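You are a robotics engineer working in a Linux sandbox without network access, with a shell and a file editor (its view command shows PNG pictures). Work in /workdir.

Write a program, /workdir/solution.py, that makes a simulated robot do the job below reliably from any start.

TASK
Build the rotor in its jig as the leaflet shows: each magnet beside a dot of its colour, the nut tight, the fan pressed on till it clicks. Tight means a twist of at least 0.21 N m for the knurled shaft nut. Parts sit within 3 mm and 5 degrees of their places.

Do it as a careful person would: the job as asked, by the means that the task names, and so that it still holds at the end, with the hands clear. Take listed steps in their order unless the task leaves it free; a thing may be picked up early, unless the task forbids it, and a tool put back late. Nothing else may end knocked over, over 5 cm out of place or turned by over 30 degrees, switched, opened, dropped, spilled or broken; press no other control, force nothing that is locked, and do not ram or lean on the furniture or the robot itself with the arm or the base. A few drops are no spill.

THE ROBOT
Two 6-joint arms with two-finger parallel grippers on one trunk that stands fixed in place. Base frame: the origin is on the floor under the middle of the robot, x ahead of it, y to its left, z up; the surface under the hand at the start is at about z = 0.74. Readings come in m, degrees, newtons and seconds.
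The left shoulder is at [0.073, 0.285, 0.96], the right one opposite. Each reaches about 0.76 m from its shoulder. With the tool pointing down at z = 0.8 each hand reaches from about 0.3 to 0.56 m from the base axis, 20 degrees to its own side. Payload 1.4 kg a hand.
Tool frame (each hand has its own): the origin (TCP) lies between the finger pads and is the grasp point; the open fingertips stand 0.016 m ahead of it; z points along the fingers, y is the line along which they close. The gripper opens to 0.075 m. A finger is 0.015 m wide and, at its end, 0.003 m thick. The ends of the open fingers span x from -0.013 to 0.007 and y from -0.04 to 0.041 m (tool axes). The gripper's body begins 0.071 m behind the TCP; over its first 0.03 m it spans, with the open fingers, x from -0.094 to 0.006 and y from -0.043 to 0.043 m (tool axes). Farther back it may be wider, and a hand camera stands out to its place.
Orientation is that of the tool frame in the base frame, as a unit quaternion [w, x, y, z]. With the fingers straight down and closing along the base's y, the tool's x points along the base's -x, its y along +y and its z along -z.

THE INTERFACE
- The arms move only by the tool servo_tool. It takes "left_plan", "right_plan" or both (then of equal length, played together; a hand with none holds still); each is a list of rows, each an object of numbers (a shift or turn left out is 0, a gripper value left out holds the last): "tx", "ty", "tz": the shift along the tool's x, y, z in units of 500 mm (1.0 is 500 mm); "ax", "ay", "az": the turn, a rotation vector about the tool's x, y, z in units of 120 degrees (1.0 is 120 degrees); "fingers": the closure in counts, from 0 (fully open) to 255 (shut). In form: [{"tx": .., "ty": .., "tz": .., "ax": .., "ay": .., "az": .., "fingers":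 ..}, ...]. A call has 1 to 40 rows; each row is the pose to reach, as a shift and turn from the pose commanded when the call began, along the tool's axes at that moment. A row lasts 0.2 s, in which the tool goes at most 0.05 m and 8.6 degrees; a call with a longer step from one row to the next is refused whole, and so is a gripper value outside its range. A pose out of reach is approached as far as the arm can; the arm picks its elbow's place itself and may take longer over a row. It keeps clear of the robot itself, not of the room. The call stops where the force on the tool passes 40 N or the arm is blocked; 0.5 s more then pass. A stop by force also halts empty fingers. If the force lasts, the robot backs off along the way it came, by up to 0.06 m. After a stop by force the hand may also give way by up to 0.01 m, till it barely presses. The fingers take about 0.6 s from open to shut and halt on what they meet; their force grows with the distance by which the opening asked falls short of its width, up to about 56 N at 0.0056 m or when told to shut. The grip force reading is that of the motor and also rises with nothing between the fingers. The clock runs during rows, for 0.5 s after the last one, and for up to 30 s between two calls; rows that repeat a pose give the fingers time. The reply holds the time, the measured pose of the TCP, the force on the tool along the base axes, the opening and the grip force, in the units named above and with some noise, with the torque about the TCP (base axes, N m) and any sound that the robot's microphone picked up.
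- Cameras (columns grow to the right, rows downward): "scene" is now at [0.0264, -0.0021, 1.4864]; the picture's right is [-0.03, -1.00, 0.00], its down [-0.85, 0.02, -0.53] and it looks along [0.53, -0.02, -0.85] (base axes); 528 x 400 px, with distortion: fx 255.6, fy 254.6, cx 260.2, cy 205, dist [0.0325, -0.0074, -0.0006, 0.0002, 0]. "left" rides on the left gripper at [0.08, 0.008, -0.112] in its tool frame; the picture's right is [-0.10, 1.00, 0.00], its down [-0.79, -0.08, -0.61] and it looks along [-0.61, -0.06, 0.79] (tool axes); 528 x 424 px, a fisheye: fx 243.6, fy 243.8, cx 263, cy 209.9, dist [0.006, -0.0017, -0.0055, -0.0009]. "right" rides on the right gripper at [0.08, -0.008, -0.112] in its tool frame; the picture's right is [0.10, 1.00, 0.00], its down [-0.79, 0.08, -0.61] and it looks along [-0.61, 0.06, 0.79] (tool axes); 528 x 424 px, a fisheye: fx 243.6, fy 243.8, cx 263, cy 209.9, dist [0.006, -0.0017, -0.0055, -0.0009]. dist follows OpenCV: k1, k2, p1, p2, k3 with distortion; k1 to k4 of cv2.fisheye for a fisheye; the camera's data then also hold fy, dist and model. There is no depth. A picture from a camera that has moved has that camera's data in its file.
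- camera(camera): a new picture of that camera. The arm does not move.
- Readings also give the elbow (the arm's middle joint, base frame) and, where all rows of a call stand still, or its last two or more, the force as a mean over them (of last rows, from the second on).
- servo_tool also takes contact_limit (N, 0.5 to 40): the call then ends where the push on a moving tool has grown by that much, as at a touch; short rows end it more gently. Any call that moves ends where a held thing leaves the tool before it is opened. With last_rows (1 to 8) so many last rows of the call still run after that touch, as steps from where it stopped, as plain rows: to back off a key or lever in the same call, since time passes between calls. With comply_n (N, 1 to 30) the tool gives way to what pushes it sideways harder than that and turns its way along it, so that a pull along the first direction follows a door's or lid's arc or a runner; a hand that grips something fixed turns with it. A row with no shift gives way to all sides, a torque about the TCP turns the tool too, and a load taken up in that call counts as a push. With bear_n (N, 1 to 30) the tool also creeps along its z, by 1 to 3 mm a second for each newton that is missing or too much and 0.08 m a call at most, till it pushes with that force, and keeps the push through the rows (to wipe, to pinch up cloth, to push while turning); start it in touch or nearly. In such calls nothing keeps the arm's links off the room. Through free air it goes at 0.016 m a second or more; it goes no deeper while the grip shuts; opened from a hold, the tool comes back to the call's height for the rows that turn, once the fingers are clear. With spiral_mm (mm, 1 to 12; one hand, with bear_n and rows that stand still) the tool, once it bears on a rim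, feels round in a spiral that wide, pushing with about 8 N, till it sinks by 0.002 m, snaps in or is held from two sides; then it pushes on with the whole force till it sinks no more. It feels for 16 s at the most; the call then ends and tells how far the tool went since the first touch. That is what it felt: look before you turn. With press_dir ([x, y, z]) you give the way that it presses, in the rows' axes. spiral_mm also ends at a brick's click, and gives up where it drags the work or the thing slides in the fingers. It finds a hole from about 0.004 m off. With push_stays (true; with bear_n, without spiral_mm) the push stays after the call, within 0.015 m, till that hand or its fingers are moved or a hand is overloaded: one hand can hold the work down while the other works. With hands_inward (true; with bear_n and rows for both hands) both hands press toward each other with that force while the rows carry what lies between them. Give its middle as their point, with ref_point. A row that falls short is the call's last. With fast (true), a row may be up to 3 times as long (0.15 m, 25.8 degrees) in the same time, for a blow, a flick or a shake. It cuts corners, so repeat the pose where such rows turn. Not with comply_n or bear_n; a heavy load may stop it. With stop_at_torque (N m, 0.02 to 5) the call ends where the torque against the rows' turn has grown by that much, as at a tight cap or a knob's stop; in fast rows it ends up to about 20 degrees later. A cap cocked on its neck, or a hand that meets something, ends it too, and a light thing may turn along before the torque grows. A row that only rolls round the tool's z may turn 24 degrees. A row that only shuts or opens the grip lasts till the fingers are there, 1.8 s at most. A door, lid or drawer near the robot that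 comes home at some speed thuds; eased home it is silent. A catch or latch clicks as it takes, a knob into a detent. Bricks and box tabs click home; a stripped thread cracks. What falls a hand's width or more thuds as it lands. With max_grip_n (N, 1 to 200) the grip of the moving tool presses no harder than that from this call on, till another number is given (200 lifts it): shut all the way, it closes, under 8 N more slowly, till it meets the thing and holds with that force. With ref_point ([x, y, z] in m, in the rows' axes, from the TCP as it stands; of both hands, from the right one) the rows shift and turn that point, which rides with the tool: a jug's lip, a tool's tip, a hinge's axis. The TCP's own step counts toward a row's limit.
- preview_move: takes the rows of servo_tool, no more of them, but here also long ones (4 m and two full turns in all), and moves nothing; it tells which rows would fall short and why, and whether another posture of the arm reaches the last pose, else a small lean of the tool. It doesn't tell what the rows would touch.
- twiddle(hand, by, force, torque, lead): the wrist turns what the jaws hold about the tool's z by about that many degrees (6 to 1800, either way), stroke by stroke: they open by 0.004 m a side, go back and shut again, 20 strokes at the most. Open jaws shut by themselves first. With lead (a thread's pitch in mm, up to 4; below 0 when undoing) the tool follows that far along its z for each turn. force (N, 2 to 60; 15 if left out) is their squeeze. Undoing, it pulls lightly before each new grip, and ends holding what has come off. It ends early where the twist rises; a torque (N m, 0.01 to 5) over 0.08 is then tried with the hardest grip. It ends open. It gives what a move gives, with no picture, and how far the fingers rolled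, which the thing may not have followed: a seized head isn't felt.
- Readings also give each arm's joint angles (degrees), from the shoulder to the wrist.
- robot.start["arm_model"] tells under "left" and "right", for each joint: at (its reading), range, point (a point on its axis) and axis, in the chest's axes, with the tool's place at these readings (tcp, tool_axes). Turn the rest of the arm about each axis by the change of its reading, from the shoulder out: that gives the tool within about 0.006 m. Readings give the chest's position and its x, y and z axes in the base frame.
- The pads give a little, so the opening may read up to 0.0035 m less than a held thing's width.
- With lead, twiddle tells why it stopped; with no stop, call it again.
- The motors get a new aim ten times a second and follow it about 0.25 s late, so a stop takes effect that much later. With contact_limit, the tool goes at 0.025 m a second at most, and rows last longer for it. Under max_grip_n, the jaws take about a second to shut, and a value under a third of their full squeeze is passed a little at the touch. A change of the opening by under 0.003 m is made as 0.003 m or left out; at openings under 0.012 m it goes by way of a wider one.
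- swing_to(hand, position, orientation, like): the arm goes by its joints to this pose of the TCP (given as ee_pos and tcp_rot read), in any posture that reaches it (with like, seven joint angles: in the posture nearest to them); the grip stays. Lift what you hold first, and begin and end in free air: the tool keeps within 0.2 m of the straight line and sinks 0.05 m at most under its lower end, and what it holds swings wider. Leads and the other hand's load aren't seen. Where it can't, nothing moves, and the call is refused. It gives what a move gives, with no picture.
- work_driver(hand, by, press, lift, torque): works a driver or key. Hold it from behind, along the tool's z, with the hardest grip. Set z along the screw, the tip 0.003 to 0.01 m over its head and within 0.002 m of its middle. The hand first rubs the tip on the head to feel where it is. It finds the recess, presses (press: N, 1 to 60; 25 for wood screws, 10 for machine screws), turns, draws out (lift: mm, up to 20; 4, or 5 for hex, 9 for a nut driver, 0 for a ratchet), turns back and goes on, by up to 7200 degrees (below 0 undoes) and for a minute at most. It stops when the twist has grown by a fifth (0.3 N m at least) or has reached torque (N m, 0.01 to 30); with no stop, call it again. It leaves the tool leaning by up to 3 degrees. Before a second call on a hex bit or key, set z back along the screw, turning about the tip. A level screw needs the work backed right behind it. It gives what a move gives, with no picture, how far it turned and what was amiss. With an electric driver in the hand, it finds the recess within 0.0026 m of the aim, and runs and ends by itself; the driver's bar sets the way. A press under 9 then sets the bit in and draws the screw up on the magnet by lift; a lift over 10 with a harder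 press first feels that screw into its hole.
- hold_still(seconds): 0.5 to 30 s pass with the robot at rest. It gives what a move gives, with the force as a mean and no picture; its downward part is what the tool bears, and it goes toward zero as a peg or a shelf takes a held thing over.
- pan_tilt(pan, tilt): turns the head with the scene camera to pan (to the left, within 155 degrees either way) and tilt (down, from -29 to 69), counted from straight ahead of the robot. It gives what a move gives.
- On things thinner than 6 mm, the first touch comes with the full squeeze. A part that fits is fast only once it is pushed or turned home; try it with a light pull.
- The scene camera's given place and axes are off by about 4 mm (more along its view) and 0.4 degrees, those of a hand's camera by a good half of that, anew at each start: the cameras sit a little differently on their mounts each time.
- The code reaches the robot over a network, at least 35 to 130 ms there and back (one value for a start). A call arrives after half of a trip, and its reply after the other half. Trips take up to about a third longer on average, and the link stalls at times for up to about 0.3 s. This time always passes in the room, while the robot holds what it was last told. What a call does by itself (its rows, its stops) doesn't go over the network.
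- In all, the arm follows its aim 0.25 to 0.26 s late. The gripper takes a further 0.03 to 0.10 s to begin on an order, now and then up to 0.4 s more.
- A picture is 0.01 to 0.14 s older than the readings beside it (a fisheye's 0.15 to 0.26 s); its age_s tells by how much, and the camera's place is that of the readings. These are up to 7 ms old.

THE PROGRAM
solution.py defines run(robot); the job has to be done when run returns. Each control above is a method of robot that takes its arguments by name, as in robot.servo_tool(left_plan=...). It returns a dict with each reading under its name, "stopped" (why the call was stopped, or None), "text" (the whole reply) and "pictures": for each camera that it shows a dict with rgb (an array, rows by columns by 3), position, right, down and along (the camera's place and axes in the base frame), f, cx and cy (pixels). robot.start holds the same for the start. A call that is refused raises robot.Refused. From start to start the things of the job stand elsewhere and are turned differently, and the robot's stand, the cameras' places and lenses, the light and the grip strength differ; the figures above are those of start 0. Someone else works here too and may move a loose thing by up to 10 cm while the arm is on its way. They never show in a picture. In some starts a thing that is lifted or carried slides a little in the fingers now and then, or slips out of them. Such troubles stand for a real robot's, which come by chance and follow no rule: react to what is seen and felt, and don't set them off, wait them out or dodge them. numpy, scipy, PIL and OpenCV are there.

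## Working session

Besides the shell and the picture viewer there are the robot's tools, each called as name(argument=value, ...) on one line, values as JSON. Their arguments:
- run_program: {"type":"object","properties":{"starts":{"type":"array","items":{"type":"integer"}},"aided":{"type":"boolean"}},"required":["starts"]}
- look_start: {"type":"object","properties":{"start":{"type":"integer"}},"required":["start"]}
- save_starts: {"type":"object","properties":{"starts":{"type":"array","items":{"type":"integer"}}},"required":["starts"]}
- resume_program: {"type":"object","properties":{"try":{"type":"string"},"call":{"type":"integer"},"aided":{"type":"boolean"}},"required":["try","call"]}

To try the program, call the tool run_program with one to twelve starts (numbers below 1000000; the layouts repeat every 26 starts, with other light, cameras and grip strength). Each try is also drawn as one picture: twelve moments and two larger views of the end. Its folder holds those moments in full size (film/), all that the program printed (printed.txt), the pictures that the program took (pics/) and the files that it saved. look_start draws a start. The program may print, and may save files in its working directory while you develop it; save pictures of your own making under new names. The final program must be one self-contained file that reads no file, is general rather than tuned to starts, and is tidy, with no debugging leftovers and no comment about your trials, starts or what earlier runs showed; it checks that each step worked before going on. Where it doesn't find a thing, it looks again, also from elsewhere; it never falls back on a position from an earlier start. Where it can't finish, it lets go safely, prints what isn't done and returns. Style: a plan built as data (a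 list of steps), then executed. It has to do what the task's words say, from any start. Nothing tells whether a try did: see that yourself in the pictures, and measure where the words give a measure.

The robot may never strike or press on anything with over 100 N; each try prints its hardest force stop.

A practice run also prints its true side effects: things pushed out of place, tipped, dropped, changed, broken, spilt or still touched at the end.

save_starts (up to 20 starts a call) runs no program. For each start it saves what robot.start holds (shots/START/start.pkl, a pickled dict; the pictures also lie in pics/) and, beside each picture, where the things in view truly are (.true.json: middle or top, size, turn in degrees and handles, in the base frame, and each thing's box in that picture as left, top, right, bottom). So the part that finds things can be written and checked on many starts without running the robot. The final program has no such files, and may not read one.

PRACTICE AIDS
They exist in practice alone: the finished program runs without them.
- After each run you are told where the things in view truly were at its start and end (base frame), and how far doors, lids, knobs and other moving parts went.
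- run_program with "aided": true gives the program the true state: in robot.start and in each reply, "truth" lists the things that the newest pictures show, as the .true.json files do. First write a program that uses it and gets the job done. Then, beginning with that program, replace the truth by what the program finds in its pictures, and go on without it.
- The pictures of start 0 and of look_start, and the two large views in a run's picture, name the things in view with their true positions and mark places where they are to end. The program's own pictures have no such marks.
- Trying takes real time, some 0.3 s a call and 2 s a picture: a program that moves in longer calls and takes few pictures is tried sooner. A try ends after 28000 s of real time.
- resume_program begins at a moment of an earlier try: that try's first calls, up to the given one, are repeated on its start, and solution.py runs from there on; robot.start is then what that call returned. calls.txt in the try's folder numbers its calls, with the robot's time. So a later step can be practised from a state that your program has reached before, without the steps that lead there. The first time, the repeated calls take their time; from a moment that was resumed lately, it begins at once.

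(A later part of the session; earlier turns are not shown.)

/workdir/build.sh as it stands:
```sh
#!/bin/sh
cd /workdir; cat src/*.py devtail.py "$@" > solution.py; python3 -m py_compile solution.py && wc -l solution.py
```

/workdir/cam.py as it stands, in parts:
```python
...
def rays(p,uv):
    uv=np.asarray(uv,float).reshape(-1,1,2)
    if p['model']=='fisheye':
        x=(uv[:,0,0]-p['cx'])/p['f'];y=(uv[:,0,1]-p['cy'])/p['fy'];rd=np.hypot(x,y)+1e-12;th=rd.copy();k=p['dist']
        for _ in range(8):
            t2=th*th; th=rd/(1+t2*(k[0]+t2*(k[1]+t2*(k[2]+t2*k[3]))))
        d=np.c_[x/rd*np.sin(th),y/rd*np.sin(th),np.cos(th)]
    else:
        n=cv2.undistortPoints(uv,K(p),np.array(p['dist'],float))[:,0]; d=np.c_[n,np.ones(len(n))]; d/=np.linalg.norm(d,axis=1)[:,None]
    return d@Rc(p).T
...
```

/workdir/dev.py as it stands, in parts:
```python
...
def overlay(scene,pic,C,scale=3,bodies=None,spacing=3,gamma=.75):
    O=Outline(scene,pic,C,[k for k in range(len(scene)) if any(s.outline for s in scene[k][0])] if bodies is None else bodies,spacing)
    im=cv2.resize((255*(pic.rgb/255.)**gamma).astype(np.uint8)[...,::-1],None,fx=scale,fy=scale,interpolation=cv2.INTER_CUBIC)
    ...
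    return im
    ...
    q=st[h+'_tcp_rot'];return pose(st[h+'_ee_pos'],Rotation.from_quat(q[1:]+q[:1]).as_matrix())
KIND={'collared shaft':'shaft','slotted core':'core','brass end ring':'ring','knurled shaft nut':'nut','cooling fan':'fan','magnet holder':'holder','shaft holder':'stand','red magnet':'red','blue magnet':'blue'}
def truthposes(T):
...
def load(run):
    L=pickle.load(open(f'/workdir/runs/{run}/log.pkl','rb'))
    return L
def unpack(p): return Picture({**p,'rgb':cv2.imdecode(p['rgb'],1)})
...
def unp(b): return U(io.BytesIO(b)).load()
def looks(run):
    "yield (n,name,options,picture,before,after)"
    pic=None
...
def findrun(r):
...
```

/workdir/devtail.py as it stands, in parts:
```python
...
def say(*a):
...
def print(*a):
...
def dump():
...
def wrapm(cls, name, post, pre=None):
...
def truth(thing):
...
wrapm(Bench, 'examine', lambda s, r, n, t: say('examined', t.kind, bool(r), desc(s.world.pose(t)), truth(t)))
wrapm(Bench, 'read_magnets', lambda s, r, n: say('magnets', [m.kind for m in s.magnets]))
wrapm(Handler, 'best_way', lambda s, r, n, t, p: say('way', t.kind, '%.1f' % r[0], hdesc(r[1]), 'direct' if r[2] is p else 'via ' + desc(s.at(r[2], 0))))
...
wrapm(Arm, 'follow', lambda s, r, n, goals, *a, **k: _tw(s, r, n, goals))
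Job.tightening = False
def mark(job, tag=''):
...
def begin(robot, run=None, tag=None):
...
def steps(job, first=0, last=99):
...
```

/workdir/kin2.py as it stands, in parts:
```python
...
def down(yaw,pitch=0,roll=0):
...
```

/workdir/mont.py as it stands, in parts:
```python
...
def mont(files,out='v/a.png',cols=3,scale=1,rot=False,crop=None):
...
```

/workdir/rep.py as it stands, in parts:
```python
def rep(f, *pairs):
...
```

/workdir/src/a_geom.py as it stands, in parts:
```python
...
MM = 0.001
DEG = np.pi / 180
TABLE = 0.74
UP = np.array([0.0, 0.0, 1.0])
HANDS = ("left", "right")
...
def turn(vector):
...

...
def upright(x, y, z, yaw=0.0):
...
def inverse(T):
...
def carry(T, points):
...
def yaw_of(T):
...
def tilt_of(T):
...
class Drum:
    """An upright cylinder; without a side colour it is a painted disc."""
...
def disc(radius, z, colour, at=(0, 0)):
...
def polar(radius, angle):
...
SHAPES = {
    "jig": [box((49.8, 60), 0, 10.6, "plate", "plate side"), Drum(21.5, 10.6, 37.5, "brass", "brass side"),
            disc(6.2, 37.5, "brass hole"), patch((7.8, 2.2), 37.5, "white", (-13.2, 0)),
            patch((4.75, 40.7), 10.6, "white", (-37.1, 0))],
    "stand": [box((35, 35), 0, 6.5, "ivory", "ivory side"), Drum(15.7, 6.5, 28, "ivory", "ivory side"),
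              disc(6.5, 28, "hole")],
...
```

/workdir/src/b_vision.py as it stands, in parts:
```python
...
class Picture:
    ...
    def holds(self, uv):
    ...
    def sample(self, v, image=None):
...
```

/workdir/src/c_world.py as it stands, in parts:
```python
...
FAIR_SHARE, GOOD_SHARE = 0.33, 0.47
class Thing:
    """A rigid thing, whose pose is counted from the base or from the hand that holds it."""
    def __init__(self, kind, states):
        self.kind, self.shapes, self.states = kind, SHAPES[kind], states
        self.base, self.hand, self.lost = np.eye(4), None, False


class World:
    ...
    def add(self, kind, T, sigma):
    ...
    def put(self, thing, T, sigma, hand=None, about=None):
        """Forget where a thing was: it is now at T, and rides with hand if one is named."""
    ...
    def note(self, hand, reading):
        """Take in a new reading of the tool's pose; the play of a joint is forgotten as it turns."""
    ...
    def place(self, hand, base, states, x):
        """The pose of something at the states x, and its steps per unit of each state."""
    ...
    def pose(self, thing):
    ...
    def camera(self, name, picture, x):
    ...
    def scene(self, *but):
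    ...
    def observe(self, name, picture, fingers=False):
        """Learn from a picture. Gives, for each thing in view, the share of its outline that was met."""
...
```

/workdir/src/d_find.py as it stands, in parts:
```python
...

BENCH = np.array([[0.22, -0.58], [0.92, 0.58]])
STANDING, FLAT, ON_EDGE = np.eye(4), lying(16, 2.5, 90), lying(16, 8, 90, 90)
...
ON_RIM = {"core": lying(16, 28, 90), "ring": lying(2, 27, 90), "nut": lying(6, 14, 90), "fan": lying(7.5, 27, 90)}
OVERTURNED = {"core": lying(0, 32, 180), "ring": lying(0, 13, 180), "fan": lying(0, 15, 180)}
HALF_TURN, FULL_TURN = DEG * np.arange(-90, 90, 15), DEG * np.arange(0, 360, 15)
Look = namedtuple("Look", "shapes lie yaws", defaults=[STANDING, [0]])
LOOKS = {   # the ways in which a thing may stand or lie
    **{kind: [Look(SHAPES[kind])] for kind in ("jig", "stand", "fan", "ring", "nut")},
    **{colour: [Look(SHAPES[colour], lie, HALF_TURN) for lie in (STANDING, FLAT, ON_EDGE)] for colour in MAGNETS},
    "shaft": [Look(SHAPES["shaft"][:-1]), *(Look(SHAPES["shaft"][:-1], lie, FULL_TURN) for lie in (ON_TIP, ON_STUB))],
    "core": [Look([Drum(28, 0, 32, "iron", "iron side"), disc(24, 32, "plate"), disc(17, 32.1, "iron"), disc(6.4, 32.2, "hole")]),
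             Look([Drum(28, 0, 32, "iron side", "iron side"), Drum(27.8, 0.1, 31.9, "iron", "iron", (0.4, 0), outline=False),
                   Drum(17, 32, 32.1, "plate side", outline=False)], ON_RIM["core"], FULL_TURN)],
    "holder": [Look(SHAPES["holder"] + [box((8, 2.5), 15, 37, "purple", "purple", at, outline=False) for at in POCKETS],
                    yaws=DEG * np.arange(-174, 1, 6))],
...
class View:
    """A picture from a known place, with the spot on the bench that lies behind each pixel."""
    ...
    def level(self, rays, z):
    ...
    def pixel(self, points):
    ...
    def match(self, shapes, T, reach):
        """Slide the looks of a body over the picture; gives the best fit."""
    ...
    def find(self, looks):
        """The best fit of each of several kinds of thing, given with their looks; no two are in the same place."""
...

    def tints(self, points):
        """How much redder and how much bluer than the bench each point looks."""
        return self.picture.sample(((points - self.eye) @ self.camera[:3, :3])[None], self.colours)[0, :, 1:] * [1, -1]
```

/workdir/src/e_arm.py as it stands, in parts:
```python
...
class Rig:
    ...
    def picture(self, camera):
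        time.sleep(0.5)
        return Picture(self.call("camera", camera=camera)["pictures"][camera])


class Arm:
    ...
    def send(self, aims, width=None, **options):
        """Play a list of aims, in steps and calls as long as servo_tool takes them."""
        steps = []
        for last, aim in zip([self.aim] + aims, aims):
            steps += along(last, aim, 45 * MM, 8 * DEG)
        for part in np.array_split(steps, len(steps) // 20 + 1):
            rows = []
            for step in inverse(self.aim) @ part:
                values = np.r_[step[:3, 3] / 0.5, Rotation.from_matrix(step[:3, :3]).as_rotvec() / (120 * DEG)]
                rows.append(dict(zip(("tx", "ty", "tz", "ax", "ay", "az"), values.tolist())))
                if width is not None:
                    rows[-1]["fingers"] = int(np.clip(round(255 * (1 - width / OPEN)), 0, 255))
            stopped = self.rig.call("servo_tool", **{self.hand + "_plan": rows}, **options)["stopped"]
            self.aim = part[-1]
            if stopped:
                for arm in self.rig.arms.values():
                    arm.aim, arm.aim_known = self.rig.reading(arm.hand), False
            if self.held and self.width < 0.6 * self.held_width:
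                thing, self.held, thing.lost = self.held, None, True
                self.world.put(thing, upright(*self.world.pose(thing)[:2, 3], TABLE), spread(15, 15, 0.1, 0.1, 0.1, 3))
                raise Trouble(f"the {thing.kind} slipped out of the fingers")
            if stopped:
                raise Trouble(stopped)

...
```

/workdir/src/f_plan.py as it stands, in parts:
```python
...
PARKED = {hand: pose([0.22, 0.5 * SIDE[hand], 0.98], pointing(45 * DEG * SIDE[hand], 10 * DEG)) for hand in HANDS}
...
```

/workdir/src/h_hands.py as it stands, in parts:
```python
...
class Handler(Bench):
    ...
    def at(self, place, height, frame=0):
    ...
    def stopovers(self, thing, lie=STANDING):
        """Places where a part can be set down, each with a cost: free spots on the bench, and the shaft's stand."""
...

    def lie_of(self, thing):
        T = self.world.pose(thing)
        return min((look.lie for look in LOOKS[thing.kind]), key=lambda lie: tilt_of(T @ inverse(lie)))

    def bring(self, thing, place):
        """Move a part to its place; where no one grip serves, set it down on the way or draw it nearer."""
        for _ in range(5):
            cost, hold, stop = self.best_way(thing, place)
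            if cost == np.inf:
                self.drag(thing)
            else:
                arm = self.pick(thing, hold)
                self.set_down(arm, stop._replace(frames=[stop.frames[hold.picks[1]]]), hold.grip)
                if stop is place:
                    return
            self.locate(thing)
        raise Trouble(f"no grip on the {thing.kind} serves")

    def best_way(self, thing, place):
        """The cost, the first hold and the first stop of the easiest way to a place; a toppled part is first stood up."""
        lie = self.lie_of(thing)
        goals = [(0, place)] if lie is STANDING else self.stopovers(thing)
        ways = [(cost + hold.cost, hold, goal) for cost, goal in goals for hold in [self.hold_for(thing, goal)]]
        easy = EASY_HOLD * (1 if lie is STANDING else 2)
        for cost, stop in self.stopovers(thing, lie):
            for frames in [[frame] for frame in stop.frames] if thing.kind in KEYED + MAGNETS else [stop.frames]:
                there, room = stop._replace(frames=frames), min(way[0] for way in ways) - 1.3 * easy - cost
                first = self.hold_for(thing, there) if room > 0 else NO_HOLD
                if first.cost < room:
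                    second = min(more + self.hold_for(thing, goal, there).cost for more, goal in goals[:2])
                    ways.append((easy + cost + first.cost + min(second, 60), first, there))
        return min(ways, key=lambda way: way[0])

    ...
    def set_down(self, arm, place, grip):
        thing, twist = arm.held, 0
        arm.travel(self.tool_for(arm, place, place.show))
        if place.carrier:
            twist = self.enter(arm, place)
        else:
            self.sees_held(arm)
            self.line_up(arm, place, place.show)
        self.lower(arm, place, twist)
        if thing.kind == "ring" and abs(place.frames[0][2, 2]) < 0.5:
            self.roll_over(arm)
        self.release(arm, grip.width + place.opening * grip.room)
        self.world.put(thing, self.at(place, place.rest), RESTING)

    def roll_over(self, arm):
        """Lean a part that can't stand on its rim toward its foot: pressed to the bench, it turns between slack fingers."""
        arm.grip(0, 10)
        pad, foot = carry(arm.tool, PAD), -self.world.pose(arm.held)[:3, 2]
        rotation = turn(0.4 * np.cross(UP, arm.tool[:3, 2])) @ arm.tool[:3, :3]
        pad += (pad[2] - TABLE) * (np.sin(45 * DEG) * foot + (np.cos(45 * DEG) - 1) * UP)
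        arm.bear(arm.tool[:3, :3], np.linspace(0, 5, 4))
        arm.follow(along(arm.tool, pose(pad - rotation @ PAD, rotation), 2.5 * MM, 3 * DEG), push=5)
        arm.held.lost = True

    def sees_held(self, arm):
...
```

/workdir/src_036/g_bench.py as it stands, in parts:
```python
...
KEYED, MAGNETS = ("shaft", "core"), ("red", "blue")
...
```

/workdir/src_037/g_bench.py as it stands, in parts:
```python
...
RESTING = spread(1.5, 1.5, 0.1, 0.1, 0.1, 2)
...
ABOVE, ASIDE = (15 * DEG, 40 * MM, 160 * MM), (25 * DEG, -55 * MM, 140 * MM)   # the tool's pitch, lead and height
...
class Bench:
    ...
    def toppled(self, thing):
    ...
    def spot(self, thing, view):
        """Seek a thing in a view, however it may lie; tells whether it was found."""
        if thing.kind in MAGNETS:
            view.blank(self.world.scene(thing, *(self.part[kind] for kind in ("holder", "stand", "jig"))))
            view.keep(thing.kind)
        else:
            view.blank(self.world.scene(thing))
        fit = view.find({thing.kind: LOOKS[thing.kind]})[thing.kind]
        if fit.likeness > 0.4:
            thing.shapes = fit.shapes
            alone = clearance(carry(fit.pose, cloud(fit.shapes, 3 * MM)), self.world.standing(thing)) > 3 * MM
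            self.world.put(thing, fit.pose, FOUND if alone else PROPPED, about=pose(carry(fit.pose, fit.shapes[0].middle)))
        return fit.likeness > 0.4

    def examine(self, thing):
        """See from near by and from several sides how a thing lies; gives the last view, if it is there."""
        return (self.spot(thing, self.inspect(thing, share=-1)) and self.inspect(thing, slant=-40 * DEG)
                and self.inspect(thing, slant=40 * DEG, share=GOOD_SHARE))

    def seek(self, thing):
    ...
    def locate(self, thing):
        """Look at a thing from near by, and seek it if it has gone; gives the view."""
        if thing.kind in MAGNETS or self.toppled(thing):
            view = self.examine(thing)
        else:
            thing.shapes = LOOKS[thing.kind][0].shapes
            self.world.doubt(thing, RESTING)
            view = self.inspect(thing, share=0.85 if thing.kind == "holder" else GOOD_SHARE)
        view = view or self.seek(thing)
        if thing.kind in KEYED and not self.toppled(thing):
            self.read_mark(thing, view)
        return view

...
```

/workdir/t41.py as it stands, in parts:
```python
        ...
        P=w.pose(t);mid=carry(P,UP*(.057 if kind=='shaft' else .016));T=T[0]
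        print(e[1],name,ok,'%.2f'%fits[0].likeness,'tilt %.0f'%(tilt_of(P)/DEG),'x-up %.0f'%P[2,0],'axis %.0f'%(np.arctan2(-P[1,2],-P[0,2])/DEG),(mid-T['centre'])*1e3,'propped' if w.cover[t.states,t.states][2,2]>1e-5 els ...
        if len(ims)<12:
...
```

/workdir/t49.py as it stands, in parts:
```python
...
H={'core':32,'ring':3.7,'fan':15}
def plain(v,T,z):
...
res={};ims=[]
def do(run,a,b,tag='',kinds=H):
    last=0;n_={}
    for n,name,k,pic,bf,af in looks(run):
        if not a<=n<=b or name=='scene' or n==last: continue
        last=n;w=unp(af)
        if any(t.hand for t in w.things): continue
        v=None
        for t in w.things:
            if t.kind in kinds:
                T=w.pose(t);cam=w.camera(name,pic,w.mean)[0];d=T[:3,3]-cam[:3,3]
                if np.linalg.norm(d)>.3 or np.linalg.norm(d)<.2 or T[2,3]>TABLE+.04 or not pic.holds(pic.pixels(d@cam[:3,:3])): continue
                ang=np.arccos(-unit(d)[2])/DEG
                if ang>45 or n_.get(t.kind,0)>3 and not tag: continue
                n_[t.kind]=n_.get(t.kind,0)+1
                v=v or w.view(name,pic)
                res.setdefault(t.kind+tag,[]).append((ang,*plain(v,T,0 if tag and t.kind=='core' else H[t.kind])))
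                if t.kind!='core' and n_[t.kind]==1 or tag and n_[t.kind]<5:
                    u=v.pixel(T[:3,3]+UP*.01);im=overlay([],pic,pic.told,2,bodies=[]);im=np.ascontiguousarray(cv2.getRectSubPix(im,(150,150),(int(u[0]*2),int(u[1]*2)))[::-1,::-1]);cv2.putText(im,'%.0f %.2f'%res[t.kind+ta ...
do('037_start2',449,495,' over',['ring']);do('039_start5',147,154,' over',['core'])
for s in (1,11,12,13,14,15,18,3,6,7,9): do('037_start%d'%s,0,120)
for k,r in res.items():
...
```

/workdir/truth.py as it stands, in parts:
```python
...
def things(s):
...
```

View /workdir/v/a.png

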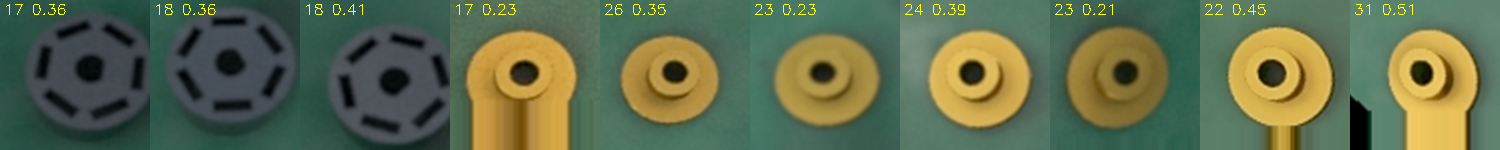

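```bash
cd /workdir && python3 - <<'E'
s=open('t49.py').read()
s=s.replace("np.linalg.norm(d)>.3 or np.linalg.norm(d)<.2","np.linalg.norm(d)>.36 or np.linalg.norm(d)<.2")
s=s.replace("res.setdefault(t.kind+tag,[]).append((ang,*plain(v,T,0 if tag and t.kind=='core' else H[t.kind])))",
"""T=v.match(LOOKS[t.kind][0].shapes,upright(*T[:2,3],TABLE),np.array([20,20])).pose
                if not pic.holds(v.pixel(T[:3,3]+.03*np.r_[np.eye(3)[:2],-np.eye(3)[:2]])).all(): n_[t.kind]-=1;continue
                res.setdefault(t.kind+tag,[]).append((ang,*plain(v,T,H[t.kind])))""")
open('t49.py','w').write(s)
E
python3 t49.py
```

```text
core over 3
   10 20 3 std [0.02 0.02 0.02] range [0.04 0.04 0.05]
core 40
   10 20 12 std [0.46 0.5  0.54] range [1.17 1.47 1.59]
   20 30 6 std [0.45 0.47 0.55] range [1.11 1.35 1.68]
   30 45 22 std [0.32 0.43 0.5 ] range [0.74 1.12 1.41]
ring 14
   10 20 1 std [0.08 0.08 0.08] range [0.2 0.2 0.2]
   20 30 4 std [0.23 0.32 0.39] range [0.55 0.84 0.99]
   30 45 9 std [0.3  0.4  0.49] range [0.72 1.02 1.21]
fan 8
   30 45 8 std [0.26 0.37 0.49] range [0.65 0.94 1.27]
```

View /workdir/v/a.png

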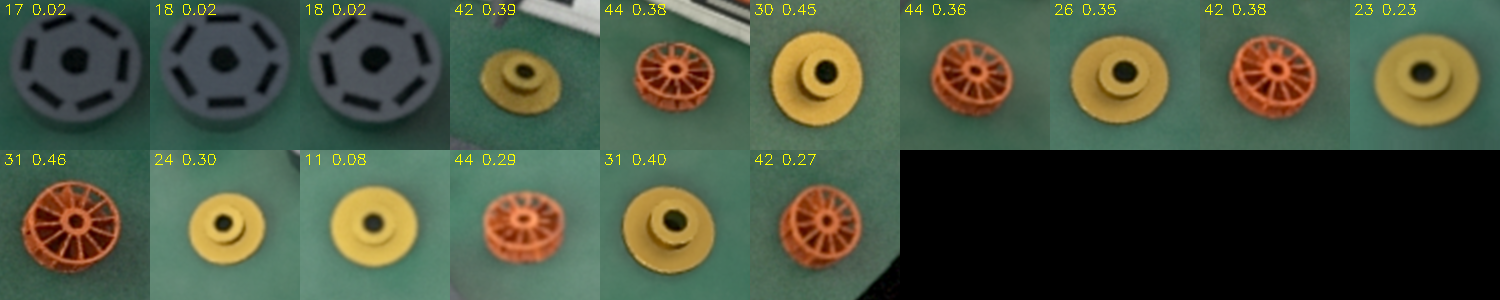

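```bash
cd /workdir && sed -n '444,452p' runs/037_start2/trace.txt | cut -c1-80; sed -i "s/do('037_start2',449,495/do('037_start2',655,740/; s/for s in (1,11,12,13,14,15,18,3,6,7,9): do('037_start%d'%s,0,120)/for s in (1,11,12,13,14,15,18,3,6,7,9): do('037_start%d'%s,550,950,'',['ring','fan'])/" t49.py; python3 t49.py
```

```text
 #650 servo_tool l 200 F [1.6, -0.8, -0.1] M [-0.02, -0.02, -0.01] w 74.4 g 0.2 
 #652 look l [0.3 0.6 1.1] ho100 ji65 st95 ri30 nu92 ro62
rests ring False [-56.3  57.3   0.3] TRUE (503 218 0) tilt 180 yaw 246
 #654 look l [ 1.  -0.1  1. ] ho98 ji61 st98 fa92 ri0 nu92 ro70
spot ring True (512.1 215.6 0.0) tilt 0.0,0.0 yaw 0.0 TRUE (503 218 0) tilt 180 
 #658 look l [-0.4 -1.8  1. ] ho95 ji63 st92 ri69 nu92 ro76
spot ring True (508.2 212.8 0.0) tilt 0.0,0.0 yaw 0.0 TRUE (503 218 0) tilt 180 
 #660 look l [ 0.4  0.5 -1.1] ho100 ji66 st95 ri60 nu94 ro66
 #662 look l [-0.6 -2.9  0.3] ji69 st90 ri23 ro70
ring over 23
   10 20 21 std [0.03 0.05 0.08] range [0.07 0.11 0.14]
   20 30 1 std [0.06 0.06 0.06] range [0.08 0.08 0.08]
   30 45 1 std [0.05 0.05 0.05] range [0.1 0.1 0.1]
core over 3
   10 20 3 std [0.02 0.02 0.02] range [0.04 0.04 0.05]
fan 11
   10 20 1 std [0.5 0.5 0.5] range [1.17 1.17 1.17]
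   20 30 1 std [0.24 0.24 0.24] range [0.59 0.59 0.59]
   30 45 9 std [0.32 0.37 0.41] range [0.81 0.99 1.07]
```

View /workdir/v/a.png

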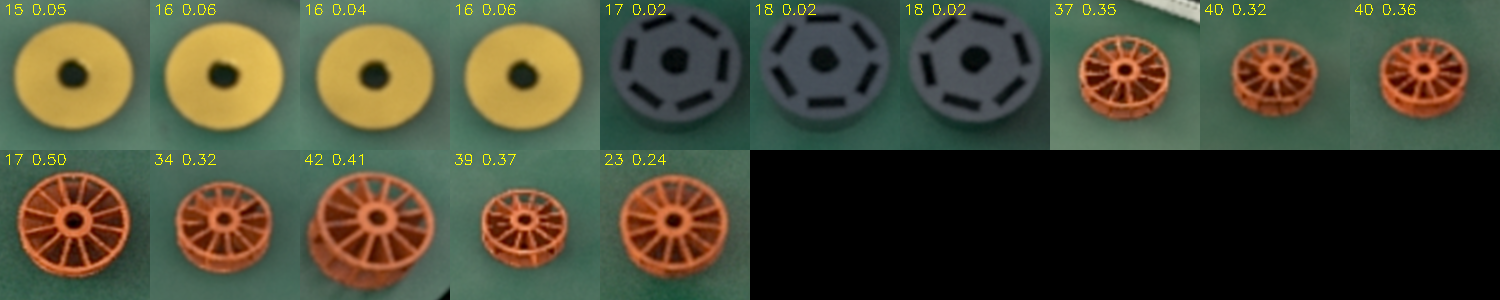

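```bash
cd /workdir && python3 - <<'E'
from rep import rep
rep('c_world.py','self.base, self.hand, self.lost = np.eye(4), None, False','self.base, self.hand, self.upset = np.eye(4), None, False')
rep('e_arm.py','thing, self.held, thing.lost = self.held, None, True','thing, self.held, thing.upset = self.held, None, True')
rep('d_find.py','''BENCH = np.array''','''def rolled_shapes(radius, length, colour):
    """A round part on its rim, which is light on top and dark elsewhere."""
    return [Drum(radius, 0, length, colour + " side", colour + " side"),
            Drum(radius - 0.2, 0.1, length - 0.1, colour, colour, (0.4, 0), outline=False)]


BENCH = np.array''',
'''Look = namedtuple("Look", "shapes lie yaws", defaults=[STANDING, [0]])
LOOKS = {   # the ways in which a thing may stand or lie
    **{kind: [Look(SHAPES[kind])] for kind in ("jig", "stand", "fan", "ring", "nut")},
''','''Look = namedtuple("Look", "shapes lie yaws onward", defaults=[STANDING, [0], STANDING])
LOOKS = {   # the ways in which a thing may stand or lie, the turns at which to seek it so, and how to lay it next
    **{kind: [Look(SHAPES[kind])] for kind in ("jig", "stand")},
''','''             Look([Drum(28, 0, 32, "iron side", "iron side"), Drum(27.8, 0.1, 31.9, "iron", "iron", (0.4, 0), outline=False),
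                   Drum(17, 32, 32.1, "plate side", outline=False)], ON_RIM["core"], FULL_TURN)],
''','''             Look(rolled_shapes(28, 32, "iron"), ON_RIM["core"], HALF_TURN),
             Look([SHAPES["core"][0], disc(27.9, -0.1, "iron"), disc(6.4, -0.2, "hole")], OVERTURNED["core"], [], ON_RIM["core"])],
    "ring": [Look(SHAPES["ring"]), Look([*SHAPES["ring"], disc(26.9, -0.1, "brass"), disc(6.6, -0.2, "brass hole")],
                                        OVERTURNED["ring"], [], ON_RIM["ring"])],
    "nut": [Look(SHAPES["nut"]), Look(rolled_shapes(14, 12, "steel"), ON_RIM["nut"], HALF_TURN)],
    "fan": [Look(SHAPES["fan"]), Look(SHAPES["fan"], ON_RIM["fan"], HALF_TURN),
            Look(SHAPES["fan"], OVERTURNED["fan"], [], ON_RIM["fan"])],
''','''    def tints(self, points):
        """How much redder and how much bluer than the bench each point looks."""
        return self.picture.sample(((points - self.eye) @ self.camera[:3, :3])[None], self.colours)[0, :, 1:] * [1, -1]
''','''    def sample(self, points):
        return self.picture.sample(((points - self.eye) @ self.camera[:3, :3])[None], self.colours)[0]

    def tints(self, points):
        """How much redder and how much bluer than the bench each point looks."""
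        return self.sample(points)[:, 1:] * [1, -1]
''')
rep('g_bench.py','''        fit = view.find({thing.kind: LOOKS[thing.kind]})[thing.kind]
''','''        looks = [look._replace(yaws=np.add(look.yaws, yaw_of(self.world.pose(thing) @ inverse(look.lie))))
                 for look in LOOKS[thing.kind]]
        fit = view.find({thing.kind: looks})[thing.kind]
''','''        return (self.spot(thing, self.inspect(thing, share=-1)) and self.inspect(thing, slant=-40 * DEG)
                and self.inspect(thing, slant=40 * DEG, share=GOOD_SHARE))
''','''        if self.spot(thing, self.inspect(thing, share=-1)):
            if thing.kind in OVERTURNED and not self.toppled(thing):
                self.read_face(thing)
            thing.upset = self.toppled(thing)
            views = filter(None, (self.inspect(thing, slant=slant * DEG, share=0.42) for slant in (-40, 40, 0)))
            return next(views, None) and next(views, None)

    def read_face(self, thing):
        """A part that looks plain round its bore lies upside down."""
        view, look = self.inspect(thing, ASIDE, share=-1), LOOKS[thing.kind][-1]
        face = view.match(thing.shapes, self.world.pose(thing), (15, 15)).pose[:3, 3] + UP * thing.shapes[0].high
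        points = face + MM * np.array([[*polar(radius, angle), 0] for radius in (10, 12.5, 15) for angle in FULL_TURN])
        if np.linalg.norm(view.sample(points).std(0)) < 0.15:
            thing.shapes = look.shapes
            self.world.put(thing, upright(*view.level(face - view.eye, TABLE + look.lie[2, 3]), TABLE) @ look.lie, 2 * RESTING)
''','''        if thing.kind in MAGNETS or self.toppled(thing):
            view = self.examine(thing)''','''        if thing.kind in MAGNETS or thing.upset:
            view = self.examine(thing)''')
rep('h_hands.py','''    def lie_of(self, thing):
        T = self.world.pose(thing)
        return min((look.lie for look in LOOKS[thing.kind]), key=lambda lie: tilt_of(T @ inverse(lie)))

''','','''        for _ in range(5):
            cost, hold, stop''','''        for _ in range(8):
            cost, hold, stop''','''        lie = self.lie_of(thing)
        goals = [(0, place)] if lie is STANDING else self.stopovers(thing)
''','''        _, lie, _, onward = min(LOOKS[thing.kind], key=lambda look: tilt_of(self.world.pose(thing) @ inverse(look.lie)))
        goals = [(0, place)] if lie is STANDING else self.stopovers(thing, onward)
''','''        arm.held.lost = True
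''','','''        self.world.put(thing, self.at(place, place.rest), RESTING)
''','''        self.world.put(thing, self.at(place, place.rest), RESTING)
        thing.upset |= self.toppled(thing)
''')
E
cat > t50.py <<'E'
# replay spot+observe on toppled things: t50 run kind a b
from dev import *
run,kind,a,b=findrun(sys.argv[1]),sys.argv[2],int(sys.argv[3]),int(sys.argv[4])
NAMES = {'shaft': 'collared', 'core': 'core', 'red': 'red m', 'blue': 'blue m','nut':'nut','fan':'fan','ring':'ring'}
class FB(Bench):
    def __init__(s,w): s.world=w;s.part={t.kind:t for t in w.things};s.part.setdefault('rotor',None)
    def inspect(s,*a,**k): return s.world.view(name,pic)
tr=None;last=0;ims=[]
for e in load(run):
    if e[0]=='call':
        tr=e[4].get('truth') or tr
        if e[4].get('pictures'): pics=e[4]['pictures']
    if e[0]=='obs' and a<=e[1]<=b and e[1]!=last or e[0]=='call' and a<=e[1]<=b and 'scene' in (e[4].get('pictures') or {}):
        last=e[1];name=e[2] if e[0]=='obs' else 'scene'
        if e[0]=='obs': w=unp(e[5])
        else:
            for h in HANDS: w.note(h,PARKED[h])
        if any(t.hand for t in w.things): continue
        pic=unpack(pics[name]);v=w.view(name,pic)
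        if name!='scene' and v.eye[2]<TABLE+.17: continue
        T=[t for t in tr if NAMES[kind] in t['name']]
        if not T: continue
        t=[t for t in w.things if t.kind==kind][-1]
        t0=time.time();B=FB(w);fits=[];f0=View.find
        def f(s,l): r=f0(s,l);fits.append(r[kind]);return r
        View.find=f;ok=B.spot(t,v);View.find=f0;sh=0
        if name!='scene':
            if kind in OVERTURNED and not B.toppled(t): B.read_face(t)
            sh=w.observe(name,pic).get(t,0)
        P=w.pose(t);mid=carry(P,t.shapes[0].middle);T=T[0]
        print(e[1],name,ok,'%.2f'%fits[0].likeness,'share %.2f'%sh,'tilt %.0f'%(tilt_of(P)/DEG),'axis %.0f'%(np.arctan2(-P[1,2],-P[0,2])/DEG),(mid-T['centre'])*1e3,'propped' if w.cover[t.states,t.states][2,2]>1e-5 else '','| true',T['tilt'],T['yaw'],'%.1fs'%(time.time()-t0))
        if len(ims)<12:
            u=v.pixel(np.array(T['centre']));k=w.things.index(t);sc=3 if kind in MAGNETS+('nut',) else 2
            im=cv2.getRectSubPix(overlay(w.scene(),pic,w.view(name,pic).camera,sc,bodies=[k]),(200,200),(int(u[0]*sc),int(u[1]*sc)));im=np.ascontiguousarray(im if name=='scene' else im[::-1,::-1]);cv2.putText(im,'%d %s'%(e[1],name),(5,20),0,.6,(0,255,255),2);ims.append(im)
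mont(ims,'v/%s.png'%(sys.argv[5] if len(sys.argv)>5 else 'a'),cols=7)
E
python3 t50.py 039_start5 fan 50 58 a1; python3 t50.py 039_start5 core 95 103 a2;python3 t50.py 039_start5 core 148 156 a3; python3 t50.py 039_start5 nut 187 195 a4; python3 t50.py 039_start3 nut 79 87 a5;  python3 t50.py 037_start2 ring 654 670 a6; python3 -c "
import cv2,numpy as np
I=[cv2.imread('v/a%d.png'%i)[:200,:1000] for i in range(1,7)]
cv2.imwrite('v/a.png',np.vstack([np.pad(i,((0,0),(0,1000-i.shape[1]),(0,0))) for i in I]))"
```

```text
50 right True 0.93 share 0.92 tilt 90 axis -45 [-1.6  3.4 -0. ]  | true 90 46.0 1.3s
52 right True 0.95 share 0.92 tilt 90 axis -45 [-1.54  3.48 -0.  ]  | true 90 46.0 0.7s
54 right True 0.95 share 0.86 tilt 90 axis -44 [-1.64  3.53 -0.  ]  | true 90 46.0 0.6s
56 right True 0.92 share 0.93 tilt 90 axis -45 [-1.91  3.23 -0.  ]  | true 90 46.0 0.6s
58 scene True 0.95 share 0.00 tilt 90 axis -45 [-0.52  4.04  0.  ]  | true 90 46.0 0.1s
95 right True 0.89 share 0.94 tilt 90 axis 75 [-2.64  0.91  0.  ]  | true 90 -15.0 1.1s
97 right True 0.90 share 0.90 tilt 90 axis 75 [-2.64  0.71 -0.  ]  | true 90 -15.0 1.0s
99 right True 0.87 share 0.77 tilt 90 axis 75 [-2.93  1.08  0.  ]  | true 90 -15.0 1.0s
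101 right True 0.86 share 0.83 tilt 90 axis 75 [-3.07  0.85  0.  ]  | true 90 -15.0 0.9s
103 scene True 0.86 share 0.00 tilt 90 axis 75 [-4.22  0.45  0.  ]  | true 90 -15.0 0.1s
148 left True 0.78 share 0.92 tilt 180 axis 146 [-3.36  4.36  0.02]  | true 180 161.0 0.8s
150 left True 0.79 share 0.93 tilt 180 axis 78 [-3.73  4.17  0.02]  | true 180 161.0 0.6s
152 left True 0.78 share 0.91 tilt 180 axis -174 [-3.71  4.01  0.03]  | true 180 161.0 0.6s
154 left True 0.82 share 0.88 tilt 180 axis 161 [-2.65  4.01  0.02]  | true 180 161.0 0.6s
156 scene True 0.89 share 0.00 tilt 0 axis -180 [-4.52  4.03  0.  ]  | true 180 161.0 0.1s
187 right True 0.83 share 0.76 tilt 90 axis 75 [-3.57  0.86 -0.  ]  | true 90 165.0 0.6s
189 right True 0.85 share 0.77 tilt 90 axis 74 [-3.64  0.49 -0.  ]  | true 90 165.0 0.6s
191 right True 0.87 share 0.83 tilt 90 axis 75 [-3.82  0.85 -0.  ]  | true 90 165.0 0.6s
193 right True 0.86 share 0.73 tilt 90 axis 75 [-3.92  0.81 -0.  ]  | true 90 165.0 0.6s
195 scene True 0.83 share 0.00 tilt 90 axis 75 [-1.98  2.24  0.  ]  | true 90 165.0 0.1s
79 right True 0.77 share 0.64 tilt 90 axis -60 [-9.43 -2.81  0.  ]  | true 90 -149.0 0.7s
81 right True 0.71 share 0.68 tilt 90 axis -60 [-9.35 -2.74 -0.  ]  | true 90 -149.0 0.7s
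83 right True 0.73 share 0.65 tilt 90 axis -59 [-10.65  -3.12  -0.  ]  | true 90 -149.0 0.7s
85 right True 0.79 share 0.40 tilt 90 axis -60 [-14.23  -4.78   0.  ]  | true 90 -149.0 0.6s
87 scene True 0.72 share 0.00 tilt 90 axis -90 [110.03 223.4    0.  ]  | true 90 -149.0 0.4s
654 left True 0.93 share 0.92 tilt 180 axis -113 [ 3.61 -5.31  5.16]  | true 180 156.0 0.3s
656 scene True 0.90 share 0.00 tilt 0 axis -180 [ 9.12 -2.38 -4.15]  | true 180 156.0 0.1s
658 left True 0.95 share 0.93 tilt 180 axis 91 [ 3.99 -5.19  5.16]  | true 180 156.0 0.3s
660 left True 0.96 share 0.94 tilt 180 axis 92 [ 4.35 -5.25  5.16]  | true 180 156.0 0.5s
662 left True 0.95 share 0.92 tilt 180 axis 48 [ 3.95 -5.08  5.15]  | true 180 156.0 0.3s
664 left True 0.93 share 1.00 tilt 180 axis 39 [ 3.7  -5.12  5.15]  | true 180 156.0 0.3s
666 left True 0.95 share 0.93 tilt 180 axis 99 [ 4.19 -5.03  5.16]  | true 180 156.0 0.3s
668 left True 0.96 share 0.94 tilt 180 axis 97 [ 4.43 -5.27  5.16]  | true 180 156.0 0.3s
670 left True 0.95 share 0.93 tilt 180 axis 11 [ 3.98 -5.25  5.16]  | true 180 156.0 0.4s
```

View /workdir/v/a.png

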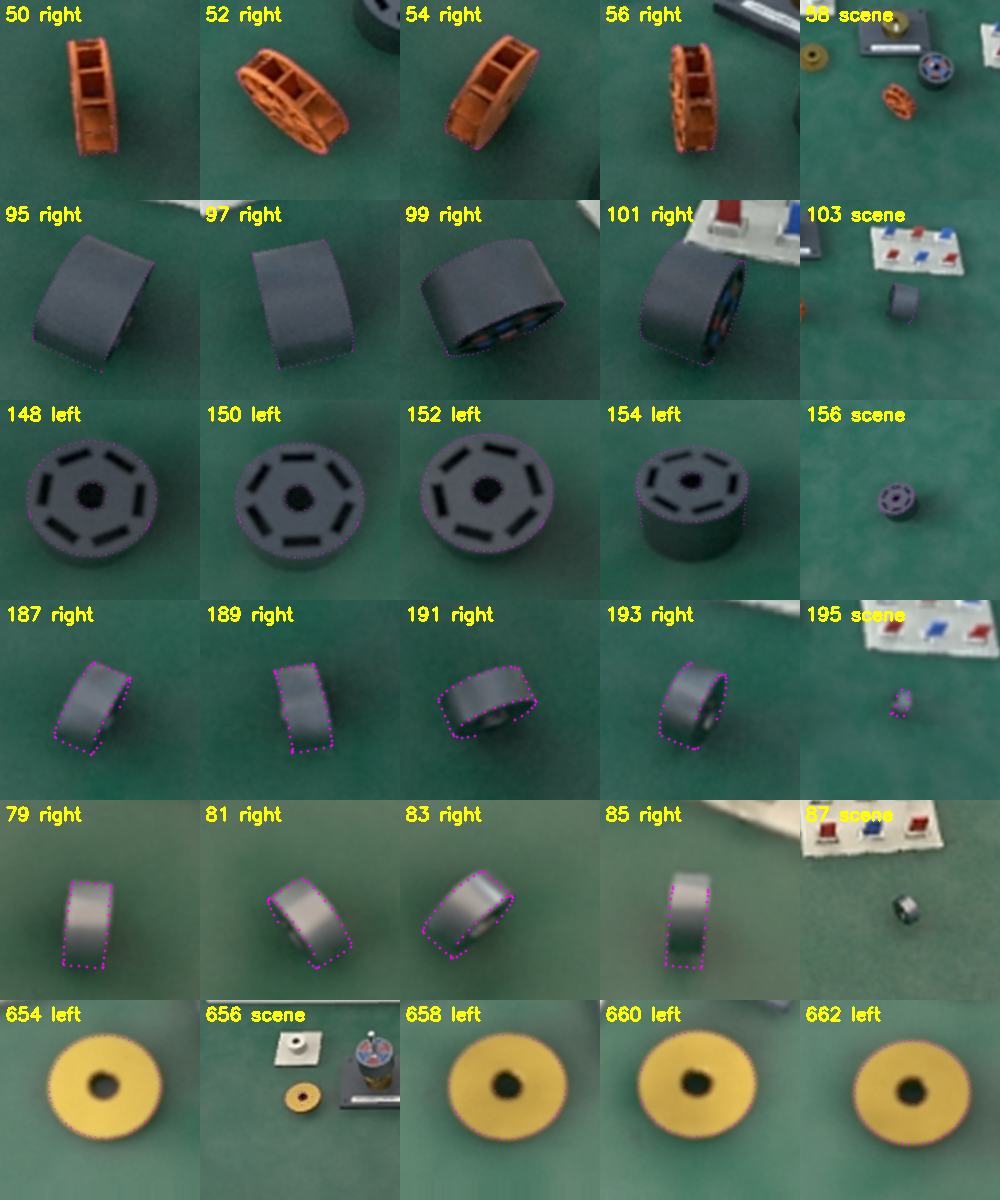

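```bash
cd /workdir && python3 - <<'E'
s=open('devtail.py').read()
s=s.replace("Job.tightening = False","Job.tightening = False; Thing.upset = False")
s=s.replace("wrapm(Bench, 'read_magnets'","wrapm(Bench, 'read_face', lambda s, r, n, t: say('face', t.kind, 'tilt %.0f' % (tilt_of(s.world.pose(t)) / DEG), truth(t)))\nwrapm(Bench, 'read_magnets'")
open('devtail.py','w').write(s)
E
cat > x3.py <<'E'

def run(robot):
    try:
        job = begin(robot, '039_start5', 'nut90')
        for k in ('fan', 'core', 'nut'): job.part[k].upset = True
        f = job.part['fan']; f.base = f.base @ pose([0, 0, .015], turn([np.pi, 0, 0]))
        steps(job, 1, 3); steps(job, 9)
    except Exception: print(traceback.format_exc())
    dump()
E
./build.sh x3.py
```

```text
1951 solution.py
```

resume_program(try="039_start5", call=195, aided=true)

```text
start 5: the program ran to its end; ended at 1646 s after 877 calls; force stops 0; side effects: none; picture: runs/040_start5/film.png
truly, at the start (base frame, m): collared shaft middle [0.643, -0.242, 0.797], turned -162.0 degrees; slotted core middle [0.447, -0.16, 0.756], turned 141.0 degrees; brass end ring middle [0.482, 0.043, 0.747], turned -167.0 degrees; red magnet middle [0.483, -0.277, 0.761], turned -95.0 degrees; blue magnet middle [0.479, -0.324, 0.761], turned -95.0 degrees; red magnet middle [0.475, -0.371, 0.761], turned -95.0 degrees; blue magnet middle [0.531, -0.281, 0.761], turned -95.0 degrees; red magnet middle [0.527, -0.328, 0.761], turned -95.0 degrees; blue magnet middle [0.523, -0.375, 0.761], turned -95.0 degrees; knurled shaft nut middle [0.662, -0.109, 0.746], turned -147.0 degrees; cooling fan middle [0.685, -0.36, 0.747], turned 24.0 degrees; magnet holder middle [0.503, -0.326, 0.747], turned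 -95.0 degrees; shaft holder middle [0.605, 0.04, 0.754], turned -90.0 degrees
truly, at the end (base frame, m): collared shaft middle [0.535, -0.1, 0.814], turned -90.0 degrees; slotted core middle [0.535, -0.1, 0.811], turned -90.0 degrees; brass end ring middle [0.535, -0.1, 0.833], turned -155.0 degrees; red magnet middle [0.483, -0.277, 0.761], turned -95.0 degrees; blue magnet middle [0.479, -0.324, 0.761], turned -95.0 degrees; red magnet middle [0.475, -0.371, 0.761], turned -95.0 degrees; blue magnet middle [0.531, -0.281, 0.761], turned -95.0 degrees; red magnet middle [0.527, -0.328, 0.761], turned -95.0 degrees; blue magnet middle [0.523, -0.375, 0.761], turned -95.0 degrees; knurled shaft nut middle [0.535, -0.1, 0.846], turned -142.0 degrees; cooling fan middle [0.535, -0.1, 0.862], turned 138.0 degrees; magnet holder middle [0.503, -0.326, 0.747], turned -95.0 degrees
#241 slide the core onto the shaft: the core isn't where it was
#388 slide the core onto the shaft: the core slipped out of the fingers
#447 done, twist 0.00 t 685.6
#558 set the nut on: the nut slipped out of the fingers
#986 set the fan on: the fan slipped out of the fingers
#1072 done, twist 0.36 t 1645.8
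```

```bash
cd /workdir && grep -E "^(====|!!|way|face|examined|located|rests|attached)" runs/040_start5/trace.txt | sed -E 's/ tilt -?[0-9.]+,-?[0-9.]+//' | cut -c1-150
```

```text
==== step 1 set the shaft into the jig call 195 t 307.2 real 21:39:11
located shaft (640.5 -241.1 0.4) yaw -72.0 TRUE (643 -242 0) tilt 0 yaw -72 
way shaft 1.3 right cost 1.3 w12 pitch 40 direct
attached shaft (640.3 -242.0 0.4) yaw -72.9 TRUE (642 -242 0) tilt 0 yaw -72
rests shaft True [ 0.3 -0.2 18.1] TRUE (535 -100 17) tilt 0 yaw 1
==== step 2 slide the core onto the shaft call 229 t 352.1 real 21:40:00
face core tilt 180 TRUE (427 257 0) tilt 180 yaw 251
examined core True (422.3 261.2 32.0) yaw -38.5 TRUE (427 257 0) tilt 180 yaw 251
located core (422.3 261.2 32.0) yaw -38.5 TRUE (427 257 0) tilt 180 yaw 251 ['red', 'blue', 'red', 'blue', 'red', 'blue']
way core 2.9 left cost 2.9 w56 pitch 132 via (436.0 270.0 28.0) yaw 0.0
!! slide the core onto the shaft: the core isn't where it was
rests core False [-107.6  359.5   29.3] TRUE (383 194 0) tilt 180 yaw 250
face core tilt 180 TRUE (383 194 0) tilt 180 yaw 250
examined core True (378.7 197.7 32.1) yaw -135.8 TRUE (383 194 0) tilt 180 yaw 250
located core (378.7 197.7 32.1) yaw -135.8 TRUE (383 194 0) tilt 180 yaw 250 ['red', 'blue', 'red', 'blue', 'red', 'blue']
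way core 2.6 right cost 2.6 w56 pitch 130 via (406.0 -360.0 28.0) yaw 0.0
attached core (377.3 197.9 32.1) yaw -172.9 TRUE (383 194 0) tilt 180 yaw 250
examined core True (395.1 -377.1 28.0) yaw -104.6 TRUE (402 -363 -9) tilt 90 yaw 75
located core (395.1 -377.1 28.0) yaw -104.6 TRUE (402 -363 -9) tilt 90 yaw 75 ['red', 'blue', 'red', 'blue', 'red', 'blue']
way core 22.1 right cost 0.9 w32 pitch 90 via (406.0 0.0 28.0) yaw 0.0
attached core (394.9 -377.3 28.1) yaw -104.9 TRUE (402 -363 -9) tilt 90 yaw 75
examined core True (407.3 0.8 28.0) yaw -0.9 TRUE (396 -1 -9) tilt 90 yaw 179
located core (407.3 0.8 28.0) yaw -0.9 TRUE (396 -1 -9) tilt 90 yaw 179 ['red', 'blue', 'red', 'blue', 'red', 'blue']
way core 3.1 right cost 3.1 w56 pitch 37 via (390.0 -360.0 0.0) yaw 0.0
attached core (407.2 2.3 28.1) yaw -0.8 TRUE (396 0 -9) tilt 90 yaw 179
face core tilt 0 TRUE (393 -349 0) tilt 0 yaw 94
examined core True (389.1 -348.6 0.0) yaw -105.0 TRUE (393 -349 0) tilt 0 yaw 94
located core (389.1 -348.6 0.0) yaw 96.0 TRUE (393 -349 0) tilt 0 yaw 94 ['red', 'blue', 'red', 'blue', 'red', 'blue']
way core 2.2 right cost 2.2 w56 pitch 33 direct
attached core (389.4 -349.0 -0.1) yaw 94.2 TRUE (393 -349 0) tilt 0 yaw 94
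!! slide the core onto the shaft: the core slipped out of the fingers
rests core False [-147.  -247.7   -0.3] TRUE (392 -349 0) tilt 0 yaw 94
face core tilt 0 TRUE (392 -349 0) tilt 0 yaw 94
examined core True (388.3 -348.7 0.0) yaw 2.6 TRUE (392 -349 0) tilt 0 yaw 94
located core (388.3 -348.7 0.0) yaw 96.0 TRUE (392 -349 0) tilt 0 yaw 94 ['red', 'blue', 'red', 'blue', 'red', 'blue']
way core 4.7 right cost 4.7 w56 pitch 22 direct
attached core (388.8 -348.8 -0.1) yaw 94.5 TRUE (392 -349 0) tilt 0 yaw 94
rests core True [ 0.2 -0.1 54.5] TRUE (535 -100 55) tilt 0 yaw 0
!! done, twist 0.00 t 685.6
==== step 9 lay the end ring on call 447 t 685.6 real 21:47:18
located ring (477.9 45.8 -0.1) yaw -0.1 TRUE (482 43 0) tilt 0 yaw -77 
way ring 1.0 right cost 1.0 w28 pitch 33 direct
attached ring (477.9 45.7 -0.0) yaw -0.1 TRUE (483 42 0) tilt 0 yaw -77
rests ring True [-0.2 -0.1 86.2] TRUE (535 -100 87) tilt 0 yaw -65
==== step 10 set the nut on call 506 t 771.4 real 21:49:21
examined nut True (388.3 -263.4 14.0) yaw 74.6 TRUE (391 -270 0) tilt 90 yaw 255
located nut (388.3 -263.4 14.0) yaw 74.6 TRUE (391 -270 0) tilt 90 yaw 255 
way nut 15.9 right cost 15.9 w28 pitch 37 via (390.0 -270.0 0.0) yaw 0.0
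attached nut (388.1 -263.4 14.0) yaw 74.6 TRUE (391 -270 -1) tilt 90 yaw 255
examined nut True (390.2 -268.3 0.0) yaw -105.0 TRUE (394 -269 0) tilt 0 yaw -13
located nut (390.2 -268.3 0.0) yaw -105.0 TRUE (394 -269 0) tilt 0 yaw -13 
way nut 1.0 right cost 1.0 w28 pitch 30 direct
attached nut (389.4 -268.8 0.0) yaw -105.0 TRUE (394 -270 0) tilt 0 yaw -13
!! set the nut on: the nut slipped out of the fingers
rests nut False [-137.5 -169.9   -1.4] TRUE (403 -268 0) tilt 0 yaw -11
examined nut True (398.9 -267.0 0.0) yaw -0.0 TRUE (403 -268 0) tilt 0 yaw -11
located nut (398.9 -267.0 0.0) yaw -0.0 TRUE (403 -268 0) tilt 0 yaw -11 
way nut 1.1 right cost 1.1 w28 pitch 30 direct
attached nut (399.4 -267.2 0.0) yaw 0.0 TRUE (403 -268 0) tilt 0 yaw -12
rests nut True [ -0.1   0.3 107.4] TRUE (535 -100 107) tilt 0 yaw -43
==== step 11 screw the nut tight call 598 t 904.8 real 21:52:02
rests nut True [  0.   -0.  100.2] TRUE (535 -100 100) tilt 0 yaw -53
==== step 12 set the fan on call 851 t 1324.9 real 22:08:58
examined fan True (377.3 -89.5 27.0) yaw 135.8 TRUE (387 -97 -7) tilt 90 yaw 136
located fan (377.3 -89.5 27.0) yaw 135.8 TRUE (387 -97 -7) tilt 90 yaw 136 
way fan 23.0 left cost 0.3 w54 pitch 117 via (427.5 0.0 27.0) yaw 0.0
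attached fan (377.9 -88.9 27.1) yaw 135.9 TRUE (388 -96 -8) tilt 90 yaw 136
examined fan True (410.4 4.9 27.0) yaw 104.3 TRUE (416 -5 -11) tilt 90 yaw 105
located fan (410.4 4.9 27.0) yaw 104.3 TRUE (416 -5 -11) tilt 90 yaw 105 
way fan 11.5 right cost 11.5 w54 pitch 35 via (390.0 -270.0 0.0) yaw 0.0
attached fan (410.1 4.8 26.9) yaw 104.4 TRUE (416 -5 -11) tilt 90 yaw 105
face fan tilt 180 
examined fan True (399.3 -266.8 15.0) yaw -135.7 
located fan (399.3 -266.8 15.0) yaw -135.7  
way fan 3.1 right cost 3.1 w54 pitch 132 via (397.5 -270.0 27.0) yaw 0.0
attached fan (398.4 -266.3 14.9) yaw -117.1 TRUE (403 -267 0) tilt 180 yaw 39
examined fan True (384.5 -262.4 27.0) yaw 104.3 TRUE (391 -271 -11) tilt 90 yaw 104
located fan (384.5 -262.4 27.0) yaw 104.3 TRUE (391 -271 -11) tilt 90 yaw 104 
way fan 23.5 right cost 0.8 w15 pitch 90 via (427.5 0.0 27.0) yaw 0.0
attached fan (384.5 -262.4 27.0) yaw 104.3 TRUE (390 -271 -11) tilt 90 yaw 104
!! set the fan on: the fan slipped out of the fingers
rests fan False [-100.9   58.8   -0.7] TRUE (429 -83 0) tilt 0 yaw 197
face fan tilt 0 TRUE (429 -83 0) tilt 0 yaw 197
examined fan True (424.2 -80.7 0.0) yaw 0.0 TRUE (429 -83 0) tilt 0 yaw 197
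located fan (424.2 -80.7 0.0) yaw 0.0 TRUE (429 -83 0) tilt 0 yaw 197 
way fan 0.6 right cost 0.6 w54 pitch 33 direct
attached fan (424.1 -79.2 -0.1) yaw 0.0 TRUE (431 -81 1) tilt 0 yaw 197
rests fan True [  0.1  -0.2 115.3] TRUE (535 -101 115) tilt 0 yaw 228
==== step 13 press the fan home call 1052 t 1612.7 real 22:14:57
rests fan True [  0.   -0.1 114.1] TRUE (535 -100 114) tilt 0 yaw 228
==== step 14 take the hands clear call 1071 t 1640.7 real 22:15:41
!! done, twist 0.36 t 1645.8
```

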